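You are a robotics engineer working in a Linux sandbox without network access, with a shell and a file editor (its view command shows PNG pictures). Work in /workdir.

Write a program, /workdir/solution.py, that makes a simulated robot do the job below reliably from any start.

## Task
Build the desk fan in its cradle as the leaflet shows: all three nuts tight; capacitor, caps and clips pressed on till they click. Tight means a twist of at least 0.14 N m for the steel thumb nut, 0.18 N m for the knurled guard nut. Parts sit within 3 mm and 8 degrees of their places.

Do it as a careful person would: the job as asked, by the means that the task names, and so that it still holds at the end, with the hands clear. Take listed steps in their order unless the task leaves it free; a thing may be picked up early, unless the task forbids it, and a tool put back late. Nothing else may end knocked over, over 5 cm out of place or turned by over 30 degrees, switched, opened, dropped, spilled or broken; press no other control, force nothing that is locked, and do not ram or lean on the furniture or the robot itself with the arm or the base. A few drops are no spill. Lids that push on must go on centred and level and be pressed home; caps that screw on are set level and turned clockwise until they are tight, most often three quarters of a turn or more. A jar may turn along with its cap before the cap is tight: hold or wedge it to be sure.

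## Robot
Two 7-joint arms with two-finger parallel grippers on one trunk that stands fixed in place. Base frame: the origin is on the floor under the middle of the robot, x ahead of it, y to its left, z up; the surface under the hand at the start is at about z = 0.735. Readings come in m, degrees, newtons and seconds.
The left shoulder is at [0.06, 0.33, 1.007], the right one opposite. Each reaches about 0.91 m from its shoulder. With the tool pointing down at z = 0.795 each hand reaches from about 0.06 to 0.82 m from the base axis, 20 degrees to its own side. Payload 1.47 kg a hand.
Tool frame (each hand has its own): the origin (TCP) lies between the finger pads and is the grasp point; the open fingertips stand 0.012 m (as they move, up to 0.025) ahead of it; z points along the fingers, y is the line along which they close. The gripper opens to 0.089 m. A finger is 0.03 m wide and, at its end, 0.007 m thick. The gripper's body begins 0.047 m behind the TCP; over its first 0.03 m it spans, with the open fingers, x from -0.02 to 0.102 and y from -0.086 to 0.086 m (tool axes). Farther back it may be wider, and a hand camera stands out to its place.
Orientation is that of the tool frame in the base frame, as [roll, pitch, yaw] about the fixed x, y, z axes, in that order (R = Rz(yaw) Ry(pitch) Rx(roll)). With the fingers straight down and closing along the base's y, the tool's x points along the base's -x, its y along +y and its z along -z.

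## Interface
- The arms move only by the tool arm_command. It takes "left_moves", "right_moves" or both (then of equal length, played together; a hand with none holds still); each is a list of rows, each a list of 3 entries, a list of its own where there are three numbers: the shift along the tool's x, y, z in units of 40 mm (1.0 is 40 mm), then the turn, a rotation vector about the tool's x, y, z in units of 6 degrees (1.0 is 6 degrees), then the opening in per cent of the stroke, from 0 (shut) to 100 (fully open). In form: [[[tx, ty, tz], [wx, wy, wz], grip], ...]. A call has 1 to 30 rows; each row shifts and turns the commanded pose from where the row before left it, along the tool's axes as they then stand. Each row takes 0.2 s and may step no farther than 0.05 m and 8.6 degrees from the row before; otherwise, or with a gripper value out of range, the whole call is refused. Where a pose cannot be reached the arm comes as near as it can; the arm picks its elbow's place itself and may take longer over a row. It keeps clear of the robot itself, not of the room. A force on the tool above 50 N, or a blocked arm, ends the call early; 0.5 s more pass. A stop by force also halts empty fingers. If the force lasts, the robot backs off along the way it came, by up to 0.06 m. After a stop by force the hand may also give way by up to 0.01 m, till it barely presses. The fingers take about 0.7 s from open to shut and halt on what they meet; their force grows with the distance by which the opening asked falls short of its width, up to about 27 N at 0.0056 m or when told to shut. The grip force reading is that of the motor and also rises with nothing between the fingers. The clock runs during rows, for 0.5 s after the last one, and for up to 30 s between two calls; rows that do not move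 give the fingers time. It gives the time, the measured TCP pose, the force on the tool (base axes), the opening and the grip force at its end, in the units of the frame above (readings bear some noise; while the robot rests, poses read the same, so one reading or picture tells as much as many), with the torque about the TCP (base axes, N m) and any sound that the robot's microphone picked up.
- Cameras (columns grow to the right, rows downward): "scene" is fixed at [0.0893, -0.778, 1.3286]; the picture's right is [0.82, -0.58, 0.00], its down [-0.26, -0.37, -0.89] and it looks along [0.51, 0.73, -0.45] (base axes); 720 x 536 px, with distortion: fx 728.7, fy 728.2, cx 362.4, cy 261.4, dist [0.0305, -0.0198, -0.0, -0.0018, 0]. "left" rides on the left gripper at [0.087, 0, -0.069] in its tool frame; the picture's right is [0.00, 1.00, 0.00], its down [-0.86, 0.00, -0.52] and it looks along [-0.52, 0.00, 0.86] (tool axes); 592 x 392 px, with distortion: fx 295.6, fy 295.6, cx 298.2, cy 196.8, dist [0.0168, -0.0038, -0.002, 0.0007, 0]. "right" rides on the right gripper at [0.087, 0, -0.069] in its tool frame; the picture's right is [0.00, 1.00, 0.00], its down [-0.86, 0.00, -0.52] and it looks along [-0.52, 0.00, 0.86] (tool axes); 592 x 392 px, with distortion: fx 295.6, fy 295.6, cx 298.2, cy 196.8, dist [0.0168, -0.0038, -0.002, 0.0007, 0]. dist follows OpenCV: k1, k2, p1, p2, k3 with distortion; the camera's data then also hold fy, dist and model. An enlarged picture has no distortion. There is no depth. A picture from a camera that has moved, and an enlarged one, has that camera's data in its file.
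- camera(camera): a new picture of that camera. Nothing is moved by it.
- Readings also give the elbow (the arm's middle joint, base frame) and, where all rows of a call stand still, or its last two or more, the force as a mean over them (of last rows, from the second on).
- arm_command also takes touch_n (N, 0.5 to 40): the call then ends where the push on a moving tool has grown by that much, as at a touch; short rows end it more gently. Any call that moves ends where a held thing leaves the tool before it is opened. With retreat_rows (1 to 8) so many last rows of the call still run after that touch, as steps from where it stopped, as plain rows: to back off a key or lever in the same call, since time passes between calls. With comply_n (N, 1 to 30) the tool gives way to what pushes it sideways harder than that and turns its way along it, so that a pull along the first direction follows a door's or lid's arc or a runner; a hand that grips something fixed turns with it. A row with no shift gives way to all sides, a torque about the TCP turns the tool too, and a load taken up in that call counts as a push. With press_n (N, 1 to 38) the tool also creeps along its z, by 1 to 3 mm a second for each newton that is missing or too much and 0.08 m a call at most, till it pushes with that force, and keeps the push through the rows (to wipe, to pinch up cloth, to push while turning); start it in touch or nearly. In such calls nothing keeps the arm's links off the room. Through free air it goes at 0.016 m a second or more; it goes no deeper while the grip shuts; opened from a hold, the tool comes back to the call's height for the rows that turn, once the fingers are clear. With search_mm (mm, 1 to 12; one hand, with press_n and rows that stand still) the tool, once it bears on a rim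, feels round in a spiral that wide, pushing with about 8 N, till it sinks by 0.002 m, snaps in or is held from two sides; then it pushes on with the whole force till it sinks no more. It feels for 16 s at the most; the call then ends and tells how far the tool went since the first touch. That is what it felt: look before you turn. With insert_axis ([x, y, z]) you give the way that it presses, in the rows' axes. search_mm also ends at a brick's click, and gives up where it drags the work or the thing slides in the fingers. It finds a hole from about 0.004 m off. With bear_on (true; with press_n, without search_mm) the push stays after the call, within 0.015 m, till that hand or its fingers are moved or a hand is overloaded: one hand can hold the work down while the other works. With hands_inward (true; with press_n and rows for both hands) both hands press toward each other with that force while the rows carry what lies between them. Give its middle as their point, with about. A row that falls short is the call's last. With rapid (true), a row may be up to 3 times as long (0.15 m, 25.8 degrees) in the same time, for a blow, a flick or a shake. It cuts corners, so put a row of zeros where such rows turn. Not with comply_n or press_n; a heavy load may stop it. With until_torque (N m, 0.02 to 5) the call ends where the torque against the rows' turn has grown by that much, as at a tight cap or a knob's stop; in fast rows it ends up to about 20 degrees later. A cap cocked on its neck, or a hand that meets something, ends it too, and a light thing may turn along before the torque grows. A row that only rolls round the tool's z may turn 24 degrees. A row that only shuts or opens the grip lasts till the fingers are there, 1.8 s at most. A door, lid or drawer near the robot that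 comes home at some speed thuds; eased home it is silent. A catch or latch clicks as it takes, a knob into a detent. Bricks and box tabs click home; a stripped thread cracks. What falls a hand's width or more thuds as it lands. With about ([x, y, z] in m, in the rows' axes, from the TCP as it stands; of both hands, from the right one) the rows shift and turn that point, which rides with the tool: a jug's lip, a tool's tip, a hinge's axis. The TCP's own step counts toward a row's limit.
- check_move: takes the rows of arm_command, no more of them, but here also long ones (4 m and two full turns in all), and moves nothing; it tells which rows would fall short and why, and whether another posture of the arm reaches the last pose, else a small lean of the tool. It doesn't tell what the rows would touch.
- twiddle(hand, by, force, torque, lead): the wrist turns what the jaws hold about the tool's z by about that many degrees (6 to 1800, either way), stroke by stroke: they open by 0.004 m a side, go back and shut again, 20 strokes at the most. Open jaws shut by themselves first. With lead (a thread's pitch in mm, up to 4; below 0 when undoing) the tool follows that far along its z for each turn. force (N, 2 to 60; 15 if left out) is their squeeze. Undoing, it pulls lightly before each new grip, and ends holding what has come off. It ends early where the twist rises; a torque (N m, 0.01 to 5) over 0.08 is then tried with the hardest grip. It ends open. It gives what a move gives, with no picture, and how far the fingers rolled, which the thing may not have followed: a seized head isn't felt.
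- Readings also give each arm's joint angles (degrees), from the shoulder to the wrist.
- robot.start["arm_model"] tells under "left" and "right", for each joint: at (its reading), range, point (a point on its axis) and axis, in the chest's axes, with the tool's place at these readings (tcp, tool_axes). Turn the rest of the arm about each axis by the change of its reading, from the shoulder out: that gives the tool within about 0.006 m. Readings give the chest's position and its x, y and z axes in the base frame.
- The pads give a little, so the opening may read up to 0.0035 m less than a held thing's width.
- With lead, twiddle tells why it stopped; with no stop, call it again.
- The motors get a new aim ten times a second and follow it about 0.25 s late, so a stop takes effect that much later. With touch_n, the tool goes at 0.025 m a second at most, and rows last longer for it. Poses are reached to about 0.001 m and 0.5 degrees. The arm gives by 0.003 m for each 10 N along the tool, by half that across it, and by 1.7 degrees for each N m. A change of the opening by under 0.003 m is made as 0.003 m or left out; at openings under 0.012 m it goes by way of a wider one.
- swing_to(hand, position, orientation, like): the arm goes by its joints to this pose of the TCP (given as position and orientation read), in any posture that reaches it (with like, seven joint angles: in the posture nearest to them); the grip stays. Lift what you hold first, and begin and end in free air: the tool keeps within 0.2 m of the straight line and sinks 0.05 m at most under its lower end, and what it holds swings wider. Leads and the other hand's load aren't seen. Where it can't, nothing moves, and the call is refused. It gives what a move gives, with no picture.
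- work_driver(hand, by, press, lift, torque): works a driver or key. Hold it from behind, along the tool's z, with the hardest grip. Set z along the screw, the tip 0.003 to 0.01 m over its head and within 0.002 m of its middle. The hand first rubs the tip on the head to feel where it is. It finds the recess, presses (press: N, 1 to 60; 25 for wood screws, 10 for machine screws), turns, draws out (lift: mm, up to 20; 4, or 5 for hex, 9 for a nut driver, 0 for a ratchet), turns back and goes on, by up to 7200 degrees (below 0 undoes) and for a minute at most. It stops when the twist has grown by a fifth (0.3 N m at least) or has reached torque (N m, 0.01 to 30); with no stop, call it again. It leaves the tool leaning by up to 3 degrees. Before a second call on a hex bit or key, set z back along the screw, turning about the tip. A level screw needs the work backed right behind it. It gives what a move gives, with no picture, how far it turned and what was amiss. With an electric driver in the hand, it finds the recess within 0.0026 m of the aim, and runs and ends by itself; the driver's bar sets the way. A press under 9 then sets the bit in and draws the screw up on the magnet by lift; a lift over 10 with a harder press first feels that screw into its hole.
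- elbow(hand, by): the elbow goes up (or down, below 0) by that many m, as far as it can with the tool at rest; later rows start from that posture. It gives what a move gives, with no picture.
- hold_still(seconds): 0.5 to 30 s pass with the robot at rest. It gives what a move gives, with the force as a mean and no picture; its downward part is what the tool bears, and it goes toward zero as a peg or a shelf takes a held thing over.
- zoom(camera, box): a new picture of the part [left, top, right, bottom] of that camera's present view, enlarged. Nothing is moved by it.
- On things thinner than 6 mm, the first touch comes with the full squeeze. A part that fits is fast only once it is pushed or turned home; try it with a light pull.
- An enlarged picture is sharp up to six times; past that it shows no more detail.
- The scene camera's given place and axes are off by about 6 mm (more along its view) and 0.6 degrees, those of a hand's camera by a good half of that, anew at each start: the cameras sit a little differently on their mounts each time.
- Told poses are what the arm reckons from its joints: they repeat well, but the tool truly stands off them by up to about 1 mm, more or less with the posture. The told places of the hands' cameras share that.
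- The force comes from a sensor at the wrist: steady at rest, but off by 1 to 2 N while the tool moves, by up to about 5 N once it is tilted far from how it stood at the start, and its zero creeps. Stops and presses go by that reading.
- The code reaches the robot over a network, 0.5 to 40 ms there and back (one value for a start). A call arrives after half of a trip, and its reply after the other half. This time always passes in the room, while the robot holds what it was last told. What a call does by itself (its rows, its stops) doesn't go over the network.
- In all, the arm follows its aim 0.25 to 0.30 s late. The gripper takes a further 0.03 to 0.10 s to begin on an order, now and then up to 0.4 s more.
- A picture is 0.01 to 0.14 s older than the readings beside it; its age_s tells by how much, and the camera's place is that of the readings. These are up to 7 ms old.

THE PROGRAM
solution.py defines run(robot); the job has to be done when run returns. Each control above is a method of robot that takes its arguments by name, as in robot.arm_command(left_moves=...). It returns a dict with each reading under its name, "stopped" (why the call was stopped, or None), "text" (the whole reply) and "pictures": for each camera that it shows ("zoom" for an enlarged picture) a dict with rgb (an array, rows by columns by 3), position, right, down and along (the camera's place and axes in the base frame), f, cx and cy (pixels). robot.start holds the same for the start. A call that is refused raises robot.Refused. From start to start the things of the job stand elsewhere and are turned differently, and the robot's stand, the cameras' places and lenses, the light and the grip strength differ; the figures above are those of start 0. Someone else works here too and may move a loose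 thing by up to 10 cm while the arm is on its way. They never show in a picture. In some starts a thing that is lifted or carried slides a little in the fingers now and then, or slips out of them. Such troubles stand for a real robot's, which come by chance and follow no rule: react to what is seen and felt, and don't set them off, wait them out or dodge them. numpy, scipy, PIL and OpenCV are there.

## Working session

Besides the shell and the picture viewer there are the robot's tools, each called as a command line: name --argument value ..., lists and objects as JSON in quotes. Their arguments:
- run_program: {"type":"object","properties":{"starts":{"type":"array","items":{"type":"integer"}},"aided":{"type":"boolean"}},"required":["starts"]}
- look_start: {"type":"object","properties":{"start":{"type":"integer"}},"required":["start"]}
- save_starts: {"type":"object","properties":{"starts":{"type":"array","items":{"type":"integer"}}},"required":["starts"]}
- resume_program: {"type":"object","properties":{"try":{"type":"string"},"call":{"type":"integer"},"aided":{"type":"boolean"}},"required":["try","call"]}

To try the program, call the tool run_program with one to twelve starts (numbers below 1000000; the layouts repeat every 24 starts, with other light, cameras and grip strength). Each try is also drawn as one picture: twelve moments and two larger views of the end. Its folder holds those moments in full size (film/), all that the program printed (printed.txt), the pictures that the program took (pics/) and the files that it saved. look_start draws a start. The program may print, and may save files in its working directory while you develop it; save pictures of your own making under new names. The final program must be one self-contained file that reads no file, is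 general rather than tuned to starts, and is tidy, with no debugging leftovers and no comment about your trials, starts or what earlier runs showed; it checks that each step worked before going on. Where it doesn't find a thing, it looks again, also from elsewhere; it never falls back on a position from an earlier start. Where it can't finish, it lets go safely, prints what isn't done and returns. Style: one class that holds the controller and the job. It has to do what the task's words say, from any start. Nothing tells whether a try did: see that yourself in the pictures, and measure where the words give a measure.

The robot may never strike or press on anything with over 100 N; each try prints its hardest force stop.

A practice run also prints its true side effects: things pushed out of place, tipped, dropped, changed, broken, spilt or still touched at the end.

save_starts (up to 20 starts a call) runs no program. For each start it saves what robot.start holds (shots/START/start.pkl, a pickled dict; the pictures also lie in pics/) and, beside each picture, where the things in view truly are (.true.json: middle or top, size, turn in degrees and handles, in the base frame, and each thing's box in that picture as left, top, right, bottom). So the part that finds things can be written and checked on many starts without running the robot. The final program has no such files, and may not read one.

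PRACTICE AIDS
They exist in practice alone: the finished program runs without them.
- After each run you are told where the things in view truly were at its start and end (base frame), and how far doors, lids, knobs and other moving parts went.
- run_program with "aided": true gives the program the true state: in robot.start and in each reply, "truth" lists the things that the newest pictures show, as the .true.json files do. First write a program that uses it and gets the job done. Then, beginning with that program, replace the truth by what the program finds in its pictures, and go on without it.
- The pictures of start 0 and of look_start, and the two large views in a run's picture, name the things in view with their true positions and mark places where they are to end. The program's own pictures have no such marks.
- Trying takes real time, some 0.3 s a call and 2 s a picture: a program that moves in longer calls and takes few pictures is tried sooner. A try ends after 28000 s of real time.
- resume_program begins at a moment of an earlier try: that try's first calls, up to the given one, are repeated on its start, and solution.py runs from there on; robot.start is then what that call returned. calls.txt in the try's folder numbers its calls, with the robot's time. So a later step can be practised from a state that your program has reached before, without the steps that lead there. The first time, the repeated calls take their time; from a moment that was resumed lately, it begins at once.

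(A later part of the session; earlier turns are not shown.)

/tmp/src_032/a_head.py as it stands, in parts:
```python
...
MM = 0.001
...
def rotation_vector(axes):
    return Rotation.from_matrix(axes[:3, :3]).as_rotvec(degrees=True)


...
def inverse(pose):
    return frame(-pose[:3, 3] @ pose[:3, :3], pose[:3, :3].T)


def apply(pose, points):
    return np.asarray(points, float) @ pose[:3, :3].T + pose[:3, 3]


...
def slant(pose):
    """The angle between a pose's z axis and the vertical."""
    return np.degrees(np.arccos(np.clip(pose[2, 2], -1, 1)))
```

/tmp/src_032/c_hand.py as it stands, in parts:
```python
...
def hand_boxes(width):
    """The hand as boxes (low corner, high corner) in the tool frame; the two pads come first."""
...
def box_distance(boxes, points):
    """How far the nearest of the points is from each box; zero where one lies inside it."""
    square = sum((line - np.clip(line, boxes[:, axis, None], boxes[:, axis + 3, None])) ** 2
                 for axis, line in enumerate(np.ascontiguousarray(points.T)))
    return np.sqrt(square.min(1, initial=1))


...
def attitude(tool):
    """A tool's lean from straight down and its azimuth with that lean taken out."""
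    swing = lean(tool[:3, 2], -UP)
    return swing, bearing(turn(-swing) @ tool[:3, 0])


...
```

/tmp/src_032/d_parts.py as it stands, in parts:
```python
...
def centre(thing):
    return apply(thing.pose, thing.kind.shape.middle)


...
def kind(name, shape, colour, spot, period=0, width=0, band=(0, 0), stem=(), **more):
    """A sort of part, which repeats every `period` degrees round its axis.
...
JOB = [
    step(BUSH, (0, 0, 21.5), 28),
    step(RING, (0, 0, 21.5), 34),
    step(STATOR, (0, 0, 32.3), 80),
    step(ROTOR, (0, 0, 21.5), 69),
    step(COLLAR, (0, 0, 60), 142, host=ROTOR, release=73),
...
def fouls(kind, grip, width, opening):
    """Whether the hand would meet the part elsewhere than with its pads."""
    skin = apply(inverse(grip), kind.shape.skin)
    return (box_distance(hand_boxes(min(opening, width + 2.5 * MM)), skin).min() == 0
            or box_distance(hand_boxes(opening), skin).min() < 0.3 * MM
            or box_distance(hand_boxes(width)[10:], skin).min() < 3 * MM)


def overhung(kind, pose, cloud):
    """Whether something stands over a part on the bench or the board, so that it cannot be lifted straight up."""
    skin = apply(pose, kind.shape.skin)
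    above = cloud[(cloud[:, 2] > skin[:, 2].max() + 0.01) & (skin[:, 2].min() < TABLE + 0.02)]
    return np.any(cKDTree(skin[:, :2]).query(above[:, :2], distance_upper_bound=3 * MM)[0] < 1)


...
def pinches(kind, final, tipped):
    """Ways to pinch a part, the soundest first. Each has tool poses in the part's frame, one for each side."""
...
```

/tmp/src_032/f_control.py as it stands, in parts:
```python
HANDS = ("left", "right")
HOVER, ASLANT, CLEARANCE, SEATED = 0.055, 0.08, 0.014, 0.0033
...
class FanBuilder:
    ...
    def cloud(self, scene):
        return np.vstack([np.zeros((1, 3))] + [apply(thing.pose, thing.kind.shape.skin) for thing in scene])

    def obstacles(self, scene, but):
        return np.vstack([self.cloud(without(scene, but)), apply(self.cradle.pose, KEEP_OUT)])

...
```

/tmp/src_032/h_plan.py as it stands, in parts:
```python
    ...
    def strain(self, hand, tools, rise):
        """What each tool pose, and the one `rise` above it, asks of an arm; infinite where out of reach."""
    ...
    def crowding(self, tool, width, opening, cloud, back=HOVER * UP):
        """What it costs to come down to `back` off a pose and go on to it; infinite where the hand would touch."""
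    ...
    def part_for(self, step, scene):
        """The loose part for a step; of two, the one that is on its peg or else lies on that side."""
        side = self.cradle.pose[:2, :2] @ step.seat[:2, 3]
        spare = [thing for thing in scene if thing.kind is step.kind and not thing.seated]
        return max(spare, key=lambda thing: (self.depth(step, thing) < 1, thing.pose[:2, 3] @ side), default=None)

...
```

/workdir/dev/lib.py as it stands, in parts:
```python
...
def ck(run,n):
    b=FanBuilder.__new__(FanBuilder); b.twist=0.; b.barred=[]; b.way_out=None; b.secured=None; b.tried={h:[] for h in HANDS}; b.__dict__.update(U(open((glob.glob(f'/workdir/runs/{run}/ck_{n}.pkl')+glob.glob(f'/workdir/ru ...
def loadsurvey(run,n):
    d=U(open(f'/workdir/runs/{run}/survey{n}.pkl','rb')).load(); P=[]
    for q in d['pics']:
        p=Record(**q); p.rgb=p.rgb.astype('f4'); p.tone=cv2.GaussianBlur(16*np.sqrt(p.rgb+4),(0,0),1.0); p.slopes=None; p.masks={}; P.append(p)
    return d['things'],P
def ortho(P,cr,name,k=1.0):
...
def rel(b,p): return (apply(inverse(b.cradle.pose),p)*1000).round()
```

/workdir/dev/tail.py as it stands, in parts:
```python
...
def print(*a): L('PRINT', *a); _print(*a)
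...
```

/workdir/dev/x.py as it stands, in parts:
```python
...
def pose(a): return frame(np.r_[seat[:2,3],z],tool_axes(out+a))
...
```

run_program --starts '[50,52,68,69,70,71,72,73]'

```text
start 50: the program ran to its end; ended at 1449 s after 746 calls; force stops 0; side effects: none; picture: runs/032_start50/film.png
truly, at the start (base frame, m): bronze bush middle [0.651, -0.057, 0.741], turned -98.0 degrees; oil wick ring middle [0.523, -0.015, 0.739], turned -96.0 degrees; motor stator middle [0.443, 0.062, 0.753], turned 78.0 degrees; motor rotor middle [0.566, -0.021, 0.795], turned -117.0 degrees; thrust collar middle [0.701, -0.122, 0.74], turned -30.0 degrees; spacer sleeve middle [0.445, -0.024, 0.741], turned 170.0 degrees; spacer sleeve middle [0.594, -0.068, 0.741], turned -114.0 degrees; motor end bell middle [0.469, -0.217, 0.754], turned 25.0 degrees; rear fan guard middle [0.75, 0.312, 0.757], turned -91.0 degrees; fan propeller middle [0.455, 0.325, 0.744], turned -59.0 degrees; front fan guard middle [0.736, -0.256, 0.754], turned -6.0 degrees; steel thumb nut middle [0.513, -0.301, 0.741], turned 113.0 degrees; steel thumb nut middle [0.377, -0.327, 0.741], turned 69.0 degrees; motor capacitor middle [0.799, 0.168, 0.743], turned -138.0 degrees; knurled guard nut middle [0.582, 0.29, 0.74], turned -24.0 degrees; spinner cap middle [0.767, 0.04, 0.742], turned 55.0 degrees
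truly, at the end (base frame, m): bronze bush middle [0.64, 0.043, 0.762], turned -162.0 degrees; oil wick ring middle [0.64, 0.043, 0.76], turned -127.0 degrees; motor stator middle [0.64, 0.043, 0.785], turned 90.0 degrees; motor rotor middle [0.64, 0.043, 0.817], turned -115.0 degrees; thrust collar middle [0.639, 0.043, 0.8], turned -34.0 degrees; spacer sleeve middle [0.639, 0.091, 0.801], turned 127.0 degrees; spacer sleeve middle [0.64, -0.005, 0.801], turned -102.0 degrees; motor end bell middle [0.64, 0.042, 0.826], turned 90.0 degrees; rear fan guard middle [0.641, 0.042, 0.853], turned -90.0 degrees; fan propeller middle [0.64, 0.033, 0.857], turned -90.0 degrees; front fan guard middle [0.642, 0.043, 0.88], turned 90.0 degrees; steel thumb nut middle [0.64, 0.091, 0.818], turned 159.0 degrees; steel thumb nut middle [0.64, -0.005, 0.818], turned 107.0 degrees; motor capacitor middle [0.59, 0.043, 0.763], turned -90.0 degrees; knurled guard nut middle [0.64, 0.042, 0.839], turned -67.0 degrees; spinner cap middle [0.64, 0.043, 0.874], turned 24.0 degrees
Setback: the bronze bush has slipped out of the fingers.
Setback: the thrust collar has slipped out of the fingers.
Setback: the rear guard is not between the fingers.
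The fan is built.

start 52: the program ran to its end; ended at 1242 s after 682 calls; force stops 0; side effects: none; picture: runs/032_start52/film.png
truly, at the start (base frame, m): bronze bush middle [0.707, 0.074, 0.741], turned 17.0 degrees; oil wick ring middle [0.577, 0.195, 0.739], turned 40.0 degrees; motor stator middle [0.525, -0.122, 0.753], turned 0.0 degrees; motor rotor middle [0.72, -0.032, 0.795], turned -87.0 degrees; thrust collar middle [0.507, -0.22, 0.74], turned 24.0 degrees; spacer sleeve middle [0.627, 0.132, 0.741], turned 86.0 degrees; spacer sleeve middle [0.557, -0.247, 0.741], turned -157.0 degrees; motor end bell middle [0.361, -0.085, 0.754], turned -114.0 degrees; rear fan guard middle [0.708, 0.304, 0.757], turned -91.0 degrees; fan propeller middle [0.31, 0.182, 0.744], turned 51.0 degrees; front fan guard middle [0.7, -0.229, 0.754], turned 0.0 degrees; steel thumb nut middle [0.486, 0.005, 0.741], turned -118.0 degrees; steel thumb nut middle [0.701, -0.083, 0.741], turned 33.0 degrees; motor capacitor middle [0.493, 0.212, 0.743], turned -87.0 degrees; knurled guard nut middle [0.463, 0.065, 0.74], turned 132.0 degrees; spinner cap middle [0.524, 0.138, 0.742], turned 33.0 degrees
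truly, at the end (base frame, m): bronze bush middle [0.59, 0.043, 0.762], turned 4.0 degrees; oil wick ring middle [0.591, 0.043, 0.76], turned 9.0 degrees; motor stator middle [0.59, 0.044, 0.785], turned 90.0 degrees; motor rotor middle [0.591, 0.043, 0.817], turned -72.0 degrees; spacer sleeve middle [0.589, 0.092, 0.801], turned 101.0 degrees; spacer sleeve middle [0.59, -0.004, 0.801], turned -111.0 degrees; motor end bell middle [0.59, 0.043, 0.826], turned -90.0 degrees; rear fan guard middle [0.591, 0.043, 0.853], turned -90.0 degrees; fan propeller middle [0.599, 0.048, 0.857], turned 30.0 degrees; front fan guard middle [0.591, 0.044, 0.88], turned 90.0 degrees; steel thumb nut middle [0.59, 0.091, 0.818], turned -165.0 degrees; steel thumb nut middle [0.59, -0.005, 0.818], turned 50.0 degrees; motor capacitor middle [0.54, 0.043, 0.763], turned 90.0 degrees; knurled guard nut middle [0.59, 0.043, 0.839], turned -134.0 degrees; spinner cap middle [0.591, 0.043, 0.874], turned -27.0 degrees; rim clip middle [0.591, 0.139, 0.872], turned 69.0 degrees
The fan is built.

start 68: the program ran to its end; ended at 1176 s after 662 calls; force stops 0; side effects: none; picture: runs/032_start68/film.png
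truly, at the start (base frame, m): bronze bush middle [0.478, 0.182, 0.741], turned -129.0 degrees; oil wick ring middle [0.511, -0.151, 0.739], turned 121.0 degrees; motor stator middle [0.509, -0.022, 0.753], turned -1.0 degrees; motor rotor middle [0.644, 0.057, 0.795], turned 176.0 degrees; thrust collar middle [0.696, 0.088, 0.74], turned -42.0 degrees; spacer sleeve middle [0.435, 0.25, 0.741], turned -151.0 degrees; spacer sleeve middle [0.7, -0.016, 0.741], turned 24.0 degrees; motor end bell middle [0.4, -0.124, 0.754], turned -4.0 degrees; rear fan guard middle [0.694, 0.388, 0.757], turned -91.0 degrees; fan propeller middle [0.362, 0.402, 0.744], turned -66.0 degrees; front fan guard middle [0.706, -0.143, 0.754], turned -6.0 degrees; steel thumb nut middle [0.381, 0.006, 0.741], turned -158.0 degrees; steel thumb nut middle [0.433, -0.238, 0.741], turned -88.0 degrees; motor capacitor middle [0.422, 0.134, 0.743], turned -56.0 degrees; knurled guard nut middle [0.496, 0.269, 0.74], turned 164.0 degrees; spinner cap middle [0.687, 0.21, 0.742], turned 51.0 degrees
truly, at the end (base frame, m): bronze bush middle [0.59, 0.143, 0.762], turned -140.0 degrees; motor stator middle [0.59, 0.142, 0.785], turned 90.0 degrees; motor rotor middle [0.59, 0.143, 0.817], turned -170.0 degrees; thrust collar middle [0.589, 0.143, 0.8], turned -51.0 degrees; spacer sleeve middle [0.59, 0.191, 0.801], turned 148.0 degrees; spacer sleeve middle [0.59, 0.095, 0.801], turned 145.0 degrees; motor end bell middle [0.59, 0.142, 0.826], turned 90.0 degrees; rear fan guard middle [0.591, 0.143, 0.853], turned -90.0 degrees; fan propeller middle [0.589, 0.133, 0.857], turned -91.0 degrees; front fan guard middle [0.591, 0.143, 0.88], turned 90.0 degrees; steel thumb nut middle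 [0.59, 0.191, 0.818], turned 162.0 degrees; motor capacitor middle [0.54, 0.143, 0.763], turned 90.0 degrees; knurled guard nut middle [0.59, 0.142, 0.839], turned 52.0 degrees; spinner cap middle [0.59, 0.143, 0.874], turned -70.0 degrees; rim clip middle [0.59, 0.047, 0.872], turned 155.0 degrees; rim clip middle [0.591, 0.239, 0.872], turned -93.0 degrees
Setback: the capacitor has slipped out of the fingers.
The fan is built.

start 69: the program ran to its end; ended at 1314 s after 699 calls; force stops 0; side effects: none; picture: runs/032_start69/film.png
truly, at the start (base frame, m): bronze bush middle [0.688, -0.098, 0.741], turned 137.0 degrees; oil wick ring middle [0.747, -0.122, 0.739], turned -78.0 degrees; motor stator middle [0.587, -0.214, 0.753], turned -86.0 degrees; motor rotor middle [0.528, 0.072, 0.795], turned 5.0 degrees; thrust collar middle [0.569, 0.329, 0.74], turned 2.0 degrees; spacer sleeve middle [0.786, -0.011, 0.741], turned 177.0 degrees; spacer sleeve middle [0.482, -0.241, 0.741], turned -74.0 degrees; motor end bell middle [0.394, -0.172, 0.754], turned -118.0 degrees; rear fan guard middle [0.702, 0.237, 0.757], turned -93.0 degrees; fan propeller middle [0.455, 0.251, 0.744], turned -7.0 degrees; front fan guard middle [0.75, -0.279, 0.754], turned 0.0 degrees; steel thumb nut middle [0.607, -0.383, 0.741], turned -18.0 degrees; steel thumb nut middle [0.404, -0.288, 0.741], turned 50.0 degrees; motor capacitor middle [0.589, -0.115, 0.743], turned -29.0 degrees; knurled guard nut middle [0.394, -0.043, 0.74], turned 63.0 degrees; spinner cap middle [0.735, -0.01, 0.742], turned -77.0 degrees
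truly, at the end (base frame, m): bronze bush middle [0.64, -0.007, 0.762], turned 77.0 degrees; oil wick ring middle [0.64, -0.006, 0.76], turned -34.0 degrees; motor stator middle [0.64, -0.007, 0.785], turned -90.0 degrees; motor rotor middle [0.64, -0.007, 0.817], turned -9.0 degrees; thrust collar middle [0.64, -0.007, 0.8], turned -32.0 degrees; spacer sleeve middle [0.64, 0.041, 0.801], turned 177.0 degrees; spacer sleeve middle [0.64, -0.055, 0.801], turned -29.0 degrees; motor end bell middle [0.64, -0.007, 0.826], turned -90.0 degrees; rear fan guard middle [0.641, -0.008, 0.853], turned -90.0 degrees; fan propeller middle [0.648, -0.002, 0.857], turned 31.0 degrees; front fan guard middle [0.641, -0.008, 0.88], turned 90.0 degrees; steel thumb nut middle [0.64, 0.041, 0.818], turned 88.0 degrees; motor capacitor middle [0.59, -0.007, 0.763], turned -90.0 degrees; knurled guard nut middle [0.64, -0.007, 0.839], turned 39.0 degrees; spinner cap middle [0.64, -0.007, 0.874], turned -121.0 degrees; rim clip middle [0.641, -0.104, 0.872], turned 16.0 degrees
Setback: the front guard is not between the fingers.
The fan is built.

start 70: the program ran to its end; ended at 1222 s after 654 calls; force stops 0; side effects: none; picture: runs/032_start70/film.png
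truly, at the start (base frame, m): bronze bush middle [0.6, 0.174, 0.741], turned 110.0 degrees; oil wick ring middle [0.654, 0.122, 0.739], turned 100.0 degrees; motor stator middle [0.574, -0.059, 0.753], turned 171.0 degrees; motor rotor middle [0.525, -0.18, 0.795], turned 128.0 degrees; thrust collar middle [0.747, -0.059, 0.74], turned -116.0 degrees; spacer sleeve middle [0.677, 0.064, 0.741], turned -102.0 degrees; spacer sleeve middle [0.562, -0.127, 0.741], turned -171.0 degrees; motor end bell middle [0.435, -0.228, 0.754], turned -94.0 degrees; rear fan guard middle [0.71, 0.298, 0.757], turned -90.0 degrees; fan propeller middle [0.525, 0.308, 0.744], turned -90.0 degrees; front fan guard middle [0.669, -0.251, 0.754], turned 0.0 degrees; steel thumb nut middle [0.504, -0.234, 0.741], turned 49.0 degrees; steel thumb nut middle [0.525, -0.351, 0.741], turned -20.0 degrees; motor capacitor middle [0.329, 0.239, 0.743], turned 165.0 degrees; knurled guard nut middle [0.432, 0.182, 0.74], turned 118.0 degrees; spinner cap middle [0.715, 0.14, 0.742], turned -32.0 degrees
truly, at the end (base frame, m): bronze bush middle [0.59, 0.043, 0.762], turned 96.0 degrees; oil wick ring middle [0.59, 0.043, 0.76], turned 29.0 degrees; motor stator middle [0.589, 0.043, 0.785], turned 90.0 degrees; motor rotor middle [0.59, 0.043, 0.817], turned 143.0 degrees; thrust collar middle [0.589, 0.043, 0.8], turned 125.0 degrees; spacer sleeve middle [0.59, 0.09, 0.801], turned -145.0 degrees; spacer sleeve middle [0.59, -0.005, 0.801], turned -127.0 degrees; motor end bell middle [0.59, 0.043, 0.826], turned -90.0 degrees; rear fan guard middle [0.591, 0.043, 0.853], turned -90.0 degrees; fan propeller middle [0.59, 0.033, 0.857], turned -90.0 degrees; front fan guard middle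 [0.591, 0.044, 0.88], turned 90.0 degrees; steel thumb nut middle [0.59, 0.091, 0.818], turned 76.0 degrees; motor capacitor middle [0.54, 0.043, 0.763], turned -90.0 degrees; knurled guard nut middle [0.59, 0.043, 0.839], turned 90.0 degrees; spinner cap middle [0.59, 0.043, 0.874], turned -32.0 degrees; rim clip middle [0.591, 0.139, 0.872], turned -130.0 degrees
Setback: the thrust collar has slipped out of the fingers.
The fan is built.

start 71: the program ran to its end; ended at 1661 s after 844 calls; force stops 0; side effects: none; picture: runs/032_start71/film.png
truly, at the start (base frame, m): bronze bush middle [0.505, -0.01, 0.741], turned -156.0 degrees; oil wick ring middle [0.748, -0.078, 0.739], turned -119.0 degrees; motor stator middle [0.509, -0.237, 0.753], turned 34.0 degrees; motor rotor middle [0.714, -0.196, 0.795], turned -46.0 degrees; thrust collar middle [0.662, -0.152, 0.74], turned 174.0 degrees; spacer sleeve middle [0.516, 0.026, 0.741], turned -174.0 degrees; spacer sleeve middle [0.648, -0.081, 0.741], turned 157.0 degrees; motor end bell middle [0.322, -0.385, 0.754], turned 154.0 degrees; rear fan guard middle [0.71, 0.198, 0.757], turned -90.0 degrees; fan propeller middle [0.416, 0.235, 0.744], turned 168.0 degrees; front fan guard middle [0.726, -0.349, 0.754], turned -1.0 degrees; steel thumb nut middle [0.471, -0.071, 0.741], turned -42.0 degrees; steel thumb nut middle [0.343, -0.122, 0.741], turned 101.0 degrees; motor capacitor middle [0.553, 0.163, 0.743], turned 98.0 degrees; knurled guard nut middle [0.676, -0.027, 0.74], turned 135.0 degrees; spinner cap middle [0.614, -0.138, 0.742], turned -171.0 degrees
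truly, at the end (base frame, m): bronze bush middle [0.59, -0.057, 0.762], turned -124.0 degrees; oil wick ring middle [0.591, -0.057, 0.76], turned -105.0 degrees; motor stator middle [0.59, -0.057, 0.785], turned 90.0 degrees; motor rotor middle [0.59, -0.057, 0.817], turned -23.0 degrees; thrust collar middle [0.59, -0.057, 0.8], turned -142.0 degrees; spacer sleeve middle [0.59, -0.008, 0.801], turned 126.0 degrees; spacer sleeve middle [0.59, -0.105, 0.801], turned 112.0 degrees; motor end bell middle [0.59, -0.058, 0.826], turned -90.0 degrees; rear fan guard middle [0.591, -0.057, 0.853], turned -90.0 degrees; fan propeller middle [0.581, -0.052, 0.857], turned 151.0 degrees; front fan guard middle [0.591, -0.057, 0.88], turned 90.0 degrees; steel thumb nut middle [0.59, -0.009, 0.818], turned -41.0 degrees; steel thumb nut middle [0.59, -0.105, 0.818], turned 106.0 degrees; motor capacitor middle [0.54, -0.057, 0.763], turned -91.0 degrees; knurled guard nut middle [0.59, -0.058, 0.839], turned 122.0 degrees; spinner cap middle [0.59, -0.057, 0.874], turned 130.0 degrees
Setback: the badge cap has slipped out of the fingers.
Setback: the end bell is not seen on its seat.
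The fan is built.

start 72: the program ran to its end; ended at 1592 s after 620 calls; force stops 0; side effects: none; picture: runs/032_start72/film.png
truly, at the start (base frame, m): bronze bush middle [0.345, 0.213, 0.741], turned 150.0 degrees; oil wick ring middle [0.541, -0.021, 0.739], turned 175.0 degrees; motor stator middle [0.409, -0.156, 0.753], turned 39.0 degrees; motor rotor middle [0.702, 0.096, 0.795], turned -148.0 degrees; thrust collar middle [0.762, 0.054, 0.74], turned 48.0 degrees; spacer sleeve middle [0.52, 0.049, 0.741], turned -14.0 degrees; spacer sleeve middle [0.558, -0.291, 0.741], turned 50.0 degrees; motor end bell middle [0.644, -0.093, 0.754], turned 175.0 degrees; rear fan guard middle [0.76, 0.298, 0.757], turned -90.0 degrees; fan propeller middle [0.585, 0.335, 0.744], turned -90.0 degrees; front fan guard middle [0.75, -0.229, 0.754], turned 0.0 degrees; steel thumb nut middle [0.605, 0.149, 0.741], turned -62.0 degrees; steel thumb nut middle [0.784, 0.004, 0.741], turned 4.0 degrees; motor capacitor middle [0.709, 0.004, 0.743], turned -63.0 degrees; knurled guard nut middle [0.547, 0.234, 0.74], turned -88.0 degrees; spinner cap middle [0.52, 0.131, 0.742], turned -53.0 degrees
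truly, at the end (base frame, m): bronze bush middle [0.64, 0.043, 0.762], turned 144.0 degrees; oil wick ring middle [0.64, 0.043, 0.76], turned 63.0 degrees; motor stator middle [0.641, 0.044, 0.785], turned 90.0 degrees; motor rotor middle [0.64, 0.043, 0.817], turned -151.0 degrees; thrust collar middle [0.64, 0.043, 0.8], turned 44.0 degrees; spacer sleeve middle [0.641, 0.091, 0.801], turned -53.0 degrees; motor end bell middle [0.64, 0.043, 0.826], turned -90.0 degrees; rear fan guard middle [0.76, 0.298, 0.757], turned -90.0 degrees; fan propeller middle [0.585, 0.335, 0.744], turned -90.0 degrees; front fan guard middle [0.75, -0.229, 0.754], turned 0.0 degrees; steel thumb nut middle [0.64, 0.091, 0.818], turned -131.0 degrees; motor capacitor middle [0.709, 0.004, 0.743], turned -63.0 degrees; knurled guard nut middle [0.547, 0.234, 0.74], turned -88.0 degrees; spinner cap middle [0.52, 0.131, 0.742], turned -53.0 degrees; rim clip middle [0.478, 0.035, 0.743], turned -139.0 degrees; rim clip middle [0.532, -0.064, 0.743], turned 82.0 degrees
Setback: there is no room to take the capacitor.
Setback: there is no room to take the capacitor.
Setback: there is no room to take the capacitor.
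Setback: there is no room to take the capacitor.
Setback: there is no room to take the capacitor.
Setback: there is no room to take the capacitor.
Setback: there is no room to take the capacitor.
Setback: there is no room to take the capacitor.
Stopped: the capacitor could not be fitted. Not fitted: capacitor, rear guard, guard nut, propeller, spinner cap, front guard, guard clip, guard clip, badge cap

start 73: the program ran to its end; ended at 1183 s after 659 calls; force stops 0; side effects: none; picture: runs/032_start73/film.png
truly, at the start (base frame, m): bronze bush middle [0.375, 0.213, 0.741], turned 148.0 degrees; oil wick ring middle [0.581, 0.149, 0.739], turned 138.0 degrees; motor stator middle [0.491, -0.073, 0.753], turned 168.0 degrees; motor rotor middle [0.703, 0.093, 0.795], turned -63.0 degrees; thrust collar middle [0.382, 0.07, 0.74], turned -2.0 degrees; spacer sleeve middle [0.513, 0.116, 0.741], turned -130.0 degrees; spacer sleeve middle [0.497, -0.356, 0.741], turned 162.0 degrees; motor end bell middle [0.437, -0.208, 0.754], turned -47.0 degrees; rear fan guard middle [0.694, 0.306, 0.757], turned -93.0 degrees; fan propeller middle [0.488, 0.301, 0.744], turned 76.0 degrees; front fan guard middle [0.674, -0.243, 0.754], turned 4.0 degrees; steel thumb nut middle [0.486, 0.048, 0.741], turned 168.0 degrees; steel thumb nut middle [0.499, -0.303, 0.741], turned 68.0 degrees; motor capacitor middle [0.663, -0.081, 0.743], turned -114.0 degrees; knurled guard nut middle [0.502, 0.168, 0.74], turned 128.0 degrees; spinner cap middle [0.714, 0.157, 0.742], turned 117.0 degrees
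truly, at the end (base frame, m): bronze bush middle [0.59, 0.043, 0.762], turned 136.0 degrees; oil wick ring middle [0.59, 0.043, 0.76], turned 152.0 degrees; motor stator middle [0.59, 0.044, 0.785], turned 90.0 degrees; motor rotor middle [0.59, 0.043, 0.817], turned -78.0 degrees; thrust collar middle [0.59, 0.043, 0.8], turned 3.0 degrees; spacer sleeve middle [0.59, 0.091, 0.801], turned -161.0 degrees; spacer sleeve middle [0.589, -0.005, 0.801], turned -140.0 degrees; motor end bell middle [0.59, 0.042, 0.826], turned -90.0 degrees; rear fan guard middle [0.591, 0.042, 0.853], turned -90.0 degrees; fan propeller middle [0.599, 0.048, 0.857], turned 30.0 degrees; front fan guard middle [0.592, 0.042, 0.88], turned 90.0 degrees; steel thumb nut middle [0.59, 0.091, 0.818], turned 112.0 degrees; steel thumb nut middle [0.59, -0.005, 0.818], turned 111.0 degrees; motor capacitor middle [0.54, 0.043, 0.763], turned -90.0 degrees; knurled guard nut middle [0.59, 0.042, 0.839], turned -18.0 degrees; spinner cap middle [0.59, 0.043, 0.874], turned 117.0 degrees
Setback: the bronze bush is not between the fingers.
The fan is built.
```

```bash
cd /workdir; grep -v "#" runs/032_start72/log.txt | grep -v "  fit" | cut -c1-200 | head -50; cat > /tmp/o.py <<'E'
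exec(open('/workdir/dev/lib.py').read())
things,P=loadsurvey('032_start72',1); ortho(P,things[0].pose,'/tmp/o.png',2.5)
im=cv2.imread('/tmp/o.png'); cv2.imwrite('/tmp/m.png',im[300:1300,1200:2300])
b=ck('032_start72/',0)
for t in b.things: print(t.kind.name,rel(b,centre(t)),rotation_vector(inverse(b.cradle.pose)@t.pose).round())
E
python3 /tmp/o.py
```

```text
  calibrate 44s left [641.7  45.8 735. ] 90.29 [-2.   6.4 -1.2] [0.03, 0.27, 0.09]
  calibrate 28s right [641.1  43.4 735. ] 89.64 [-2.9 -0.1 -6.8] [-0.06, 0.24, -0.02]
  take_stock 96s rear guard 0.59 [763. 299.] 0; front guard 0.63 [ 752. -228.] 0; propeller 0.57 [586. 346.] 0; stator 0.37 [ 412. -155.] 0; end bell 0.53 [646. -91.] 0; wooden stand 0.65 [808. -91.] 
== checkpoint 0 call 66
STEP 0 bronze bush clock 152.80 real 286
  plan_relay 1s thumb nut (array([410., -20.]), 0)
 take thumb nut [785.9   4.4 741. ] ('right', 5.6, -24, 4, 2.0, 'open', 30, 'az', 30, 45)
  plan_relay 6s capacitor None
 take bronze bush [346.3 212.8 741. ] ('left', 4.9, 0, 0, 7.3, 'open', 24, 'az', -15, -30)
  insert 41s height 21.66
== checkpoint 1 call 106
STEP 1 oil wick ring clock 231.50 real 423
  plan_relay 1s capacitor None
 take oil wick ring [543.4 -20.6 739.1] ('left', 4.3, 0, 0, 1.5, 'open', 44, 'az', 30, -75)
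  SLID oil wick ring True 0.48 [-4.8 -0.4  1.  -0.3 -2.2  0.9] 1s
  insert 43s height 18.89
== checkpoint 2 call 128
STEP 2 stator clock 268.10 real 491
  plan_relay 2s capacitor None
 take stator [ 411.7 -155.5  753.5] ('left', 1.8, 0, 0, 11.0, 'open', 66, 'az', -6, 45)
  SLID stator True 0.45 [-3.6 -0.6 -0.4 -0.1 -0.1  0. ] 5s
  insert 40s height 32.22
== checkpoint 3 call 150
STEP 3 rotor clock 306.60 real 558
  plan_relay 1s capacitor None
 take rotor [703.9  97.8 795. ] ('left', 1.1, 0, 0, 66.0, 'open', 18, 'az', -15, -30)
  SLID rotor True 0.38 [-2.9 -0.1 -1.1 -0.4  1.2  0.9] 10s
  insert 86s height 21.09
== checkpoint 4 call 170
STEP 4 thrust collar clock 359.10 real 667
  plan_relay 2s capacitor None
 take thrust collar [763.6  55.2 740. ] ('left', 4.2, -12, 0, 1.5, 'open', 28, 'az', -15, -30)
  SLID thrust collar True 0.46 [-4.6 -0.6 -0.3 -0.1  0.3  0.7] 2s
  insert 45s height 62.16
== checkpoint 5 call 190
STEP 5 spacer sleeve clock 392.10 real 737
  plan_relay 2s capacitor None
 take spacer sleeve [522.2  49.6 740.9] ('left', 2.8, 0, 0, 2.0, 'open', 23, 'az', -30, -75)
  SLID spacer sleeve True 0.60 [-3.8 -0.5  0.2  0.1  0.5  0.9] 1s
  insert 94s height 59.77
== checkpoint 6 call 228
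STEP 6 spacer sleeve clock 458.60 real 852
  plan_relay 2s capacitor None
 take spacer sleeve [ 559.9 -290.7  741. ] ('right', 3.0, 0, 0, 2.0, 'open', 23, 'az', 0, 60)
  insert 29s height 60.17
== checkpoint 7 call 253
STEP 7 end bell clock 499.80 real 910
  plan_relay 2s capacitor None
 take end bell [646.4 -91.4 754.6] ('right', 3.1, -12, 0, 27.5, 'open', 28, 'az', -21, 75)
  insert 26s height 72.23
cradle [ 0.  0. 44.] [0. 0. 0.]
rear guard [ 254. -123.   23.] [ 0.  0. -1.]
front guard [-273. -109.   20.] [  0.   0. -91.]
propeller [302.  54.  10.] [  0.   0. -60.]
stator [-199.  231.   18.] [  0.   0. -52.]
end bell [-136.   -4.   20.] [ 0. -0. 84.]
wooden stand [-137. -166.    8.] [  0.   0. -90.]
badge cap [111. -79.   7.] [  0.   0. -90.]
guard nut [191.  92.   6.] [  0.   0. -90.]
oil wick ring [-65.  98.   4.] [  0.   0. -90.]
spinner cap [ 87. 119.   7.] [  0.   0. -90.]
thrust collar [  10. -122.    5.] [  0.   0. -90.]
guard clip [ -9. 161.   8.] [  0.   0. -90.]
guard clip [-108.  105.    8.] [  0.   0. -90.]
rotor [ 53. -63.  60.] [  0.   0. -90.]
bronze bush [170. 294.   6.] [  0.   0. -90.]
thumb nut [ -41. -144.    6.] [  0.   0. -90.]
thumb nut [106.  34.   6.] [  0.   0. -90.]
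capacitor [-39. -70.   8.] [  26. -113. -113.]
spacer sleeve [-335.   83.    6.] [  0.   0. -90.]
spacer sleeve [  6. 119.   6.] [  0.   0. -90.]
```

View /tmp/m.png

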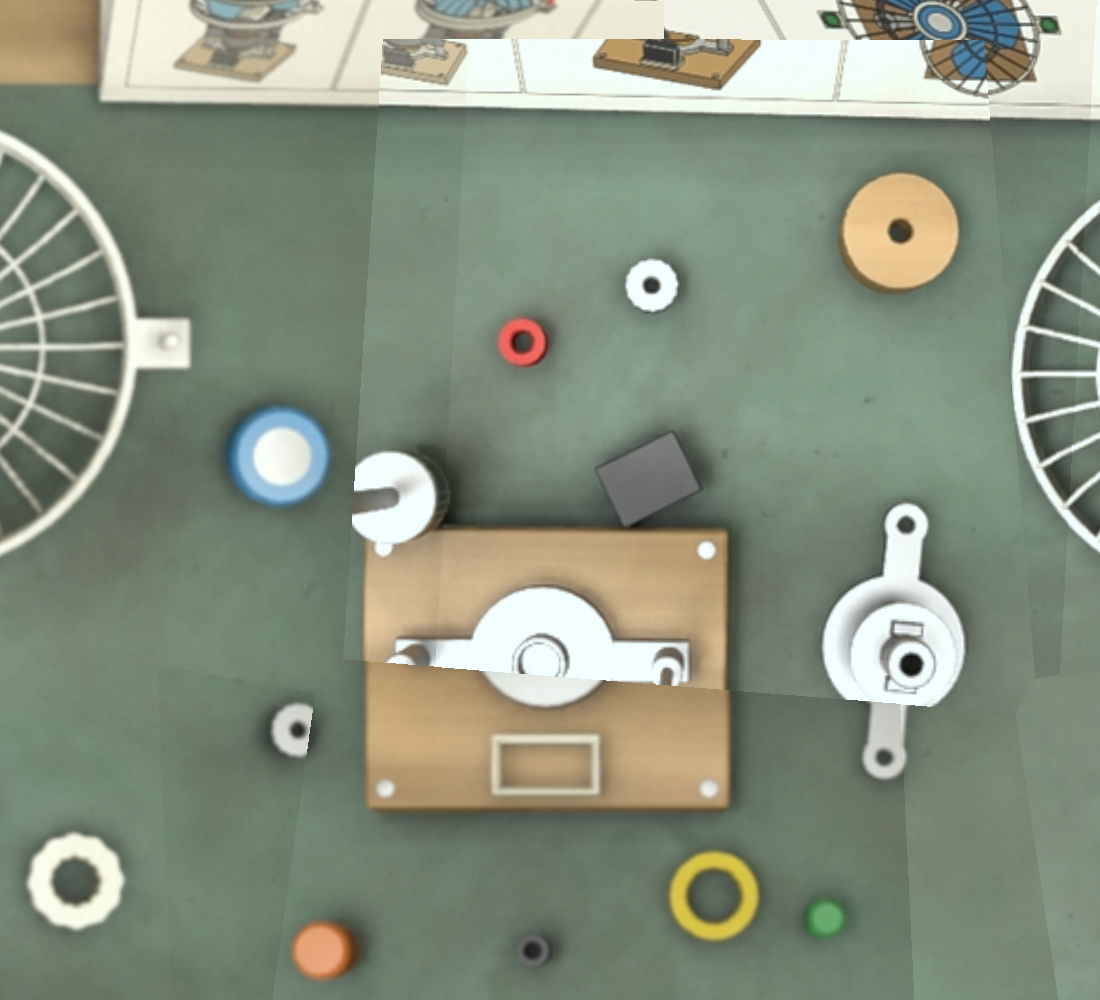

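```bash
cd /workdir && cat > /tmp/t72.py <<'E'
exec(open('/workdir/dev/lib.py').read())
import collections
for n in (0,4,10):
    b=ck('032_start72/',n); th=b.part_for(JOB[10],b.things); cloud=b.obstacles(b.things,th); cloud=cloud[np.linalg.norm(cloud-th.pose[:3,3],axis=1)<.3]
    print(n,rel(b,centre(th)),th.pose[:3,:3].round(2).tolist(),overhung(th.kind,th.pose,cloud))
    C=collections.Counter(); ok=[]
    for way in pinches(th.kind,False,True):
        for i,g in enumerate(way.grips):
            T=th.pose@g; S=[b.strain(h,T[None],HOVER)[0] for h in HANDS]
            if min(S)==np.inf: C['strain']+=1; continue
            op=way.width+5*MM
            if fouls(th.kind,g,way.width,op): C['foul']+=1; continue
            if b.crowding(T,way.width,op,cloud[:0].reshape(0,3))==np.inf: C['table']+=1; continue
            boxes=np.vstack([hand_boxes(way.width)[:2],hand_boxes(op)]); gaps=box_distance(boxes,apply(inverse(T),cloud))
            c=b.crowding(T,way.width,op,cloud); c2=b.crowding(T,way.width,op,cloud,-ASLANT*T[:3,2])
            ok.append((min(gaps[:4].min()-.6*MM,gaps[4:].min()-2*MM),way.tilt,way.offset,way.floor*1e3,way.width*1e3,round(attitude(T)[1]),round(180-slant(T)),int(gaps.argmin()),c,c2,np.round(S,1).tolist()))
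    print(C,len(ok))
    for o in sorted(ok,key=lambda o:-o[0])[:8]: print('  ',round(o[0]*1e3,1),*o[1:])
E
OMP_NUM_THREADS=1 python3 /tmp/t72.py
```

```text
0 [-39. -70.   8.] [[0.44, -0.0, -0.9], [-0.9, 0.0, -0.44], [0.0, 1.0, -0.0]] False
Counter({'strain': 4584, 'table': 391}) 109
   -0.6 -84 0 -9.000000000000002 34.0 -154 6 3 inf inf [1.9, inf]
   -0.6 84 0 -9.000000000000002 34.0 26 6 2 inf inf [1.4, 1.2]
   -0.6 -84 4 -9.000000000000002 34.0 -154 6 3 inf inf [1.9, inf]
   -0.6 84 -4 -9.000000000000002 34.0 26 6 2 inf inf [1.3, 1.2]
   -0.6 -72 0 -9.000000000000002 34.0 -154 18 1 inf inf [0.9, inf]
   -0.6 72 0 -9.000000000000002 34.0 26 18 0 inf inf [0.4, 0.0]
   -1.3 -96 0 1.5 34.0 26 6 0 inf inf [1.3, 1.1]
   -1.3 96 0 1.5 34.0 -154 6 1 inf inf [1.8, inf]
4 [-39. -70.   8.] [[0.44, -0.0, -0.9], [-0.9, 0.0, -0.44], [0.0, 1.0, -0.0]] False
Counter({'strain': 4584, 'table': 391}) 109
   -0.6 -84 0 -9.000000000000002 34.0 -154 6 3 inf inf [1.9, inf]
   -0.6 84 0 -9.000000000000002 34.0 26 6 2 inf inf [1.4, 1.2]
   -0.6 -84 4 -9.000000000000002 34.0 -154 6 3 inf inf [1.9, inf]
   -0.6 84 -4 -9.000000000000002 34.0 26 6 2 inf inf [1.3, 1.2]
   -1.3 -96 0 1.5 34.0 26 6 0 inf inf [1.3, 1.1]
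   -1.3 96 0 1.5 34.0 -154 6 1 inf inf [1.8, inf]
   -1.7 -96 4 1.5 34.0 26 6 0 inf inf [1.3, 1.0]
   -1.7 96 -4 1.5 34.0 -154 6 1 inf inf [1.8, inf]
10 [-39. -70.   8.] [[0.44, -0.0, -0.9], [-0.9, 0.0, -0.44], [0.0, 1.0, -0.0]] False
Counter({'strain': 4584, 'table': 391}) 109
   -2.0 -48 -4 -4.0 34.0 -154 42 1 inf inf [0.5, inf]
   -2.0 -48 -4 -9.000000000000002 34.0 -154 42 1 inf inf [0.5, inf]
   -2.0 48 4 -4.0 34.0 26 42 0 inf inf [0.2, 0.0]
   -2.0 48 4 -9.000000000000002 34.0 26 42 0 inf inf [0.2, 0.0]
   -2.0 -48 -4 1.5 34.0 -154 42 1 inf inf [0.5, inf]
   -2.0 48 4 1.5 34.0 26 42 0 inf inf [0.2, 0.0]
   -2.0 36 8 -4.0 34.0 26 54 0 inf inf [0.2, 0.0]
   -2.0 36 8 -9.000000000000002 34.0 26 54 0 inf inf [0.2, 0.0]
```

```bash
cd /workdir && sed -i 's/for n in (0,4,10)/for n in (0,)/; s/for o in sorted(ok,key=lambda o:-o\[0\])\[:8\]/for o in [o for o in ok if o[3]>9]/; s/int(gaps.argmin()),c,c2/(gaps*1e3).round()[:14].tolist(),rel(b,T[:3,3]),c,c2/' /tmp/t72.py && OMP_NUM_THREADS=1 python3 /tmp/t72.py | cut -c1-220
```

```text
0 [-39. -70.   8.] [[0.44, -0.0, -0.9], [-0.9, 0.0, -0.44], [0.0, 1.0, -0.0]] False
Counter({'strain': 4584, 'table': 391}) 109
   -2.0 -84 4 10.0 34.0 -154 6 [2.0, 0.0, 3.0, 0.0, 12.0, 0.0, 24.0, 18.0, 35.0, 27.0, 46.0, 35.0, 16.0, 26.0] [-46. -57.  28.] inf inf [1.5, inf]
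   -2.0 84 -4 10.0 34.0 26 6 [0.0, 2.0, 0.0, 3.0, 0.0, 12.0, 18.0, 24.0, 27.0, 35.0, 35.0, 46.0, 16.0, 26.0] [-46. -57.  28.] inf inf [1.0, 0.6]
   -2.0 -84 4 13.000000000000002 34.0 -154 6 [0.0, 0.0, 1.0, 0.0, 10.0, 0.0, 24.0, 18.0, 34.0, 26.0, 46.0, 32.0, 13.0, 26.0] [-47. -54.  28.] inf inf [1.5, inf]
   -2.0 84 -4 13.000000000000002 34.0 26 6 [0.0, 0.0, 0.0, 1.0, 0.0, 10.0, 18.0, 24.0, 26.0, 34.0, 32.0, 46.0, 13.0, 26.0] [-47. -54.  28.] inf inf [1.0, 0.5]
```

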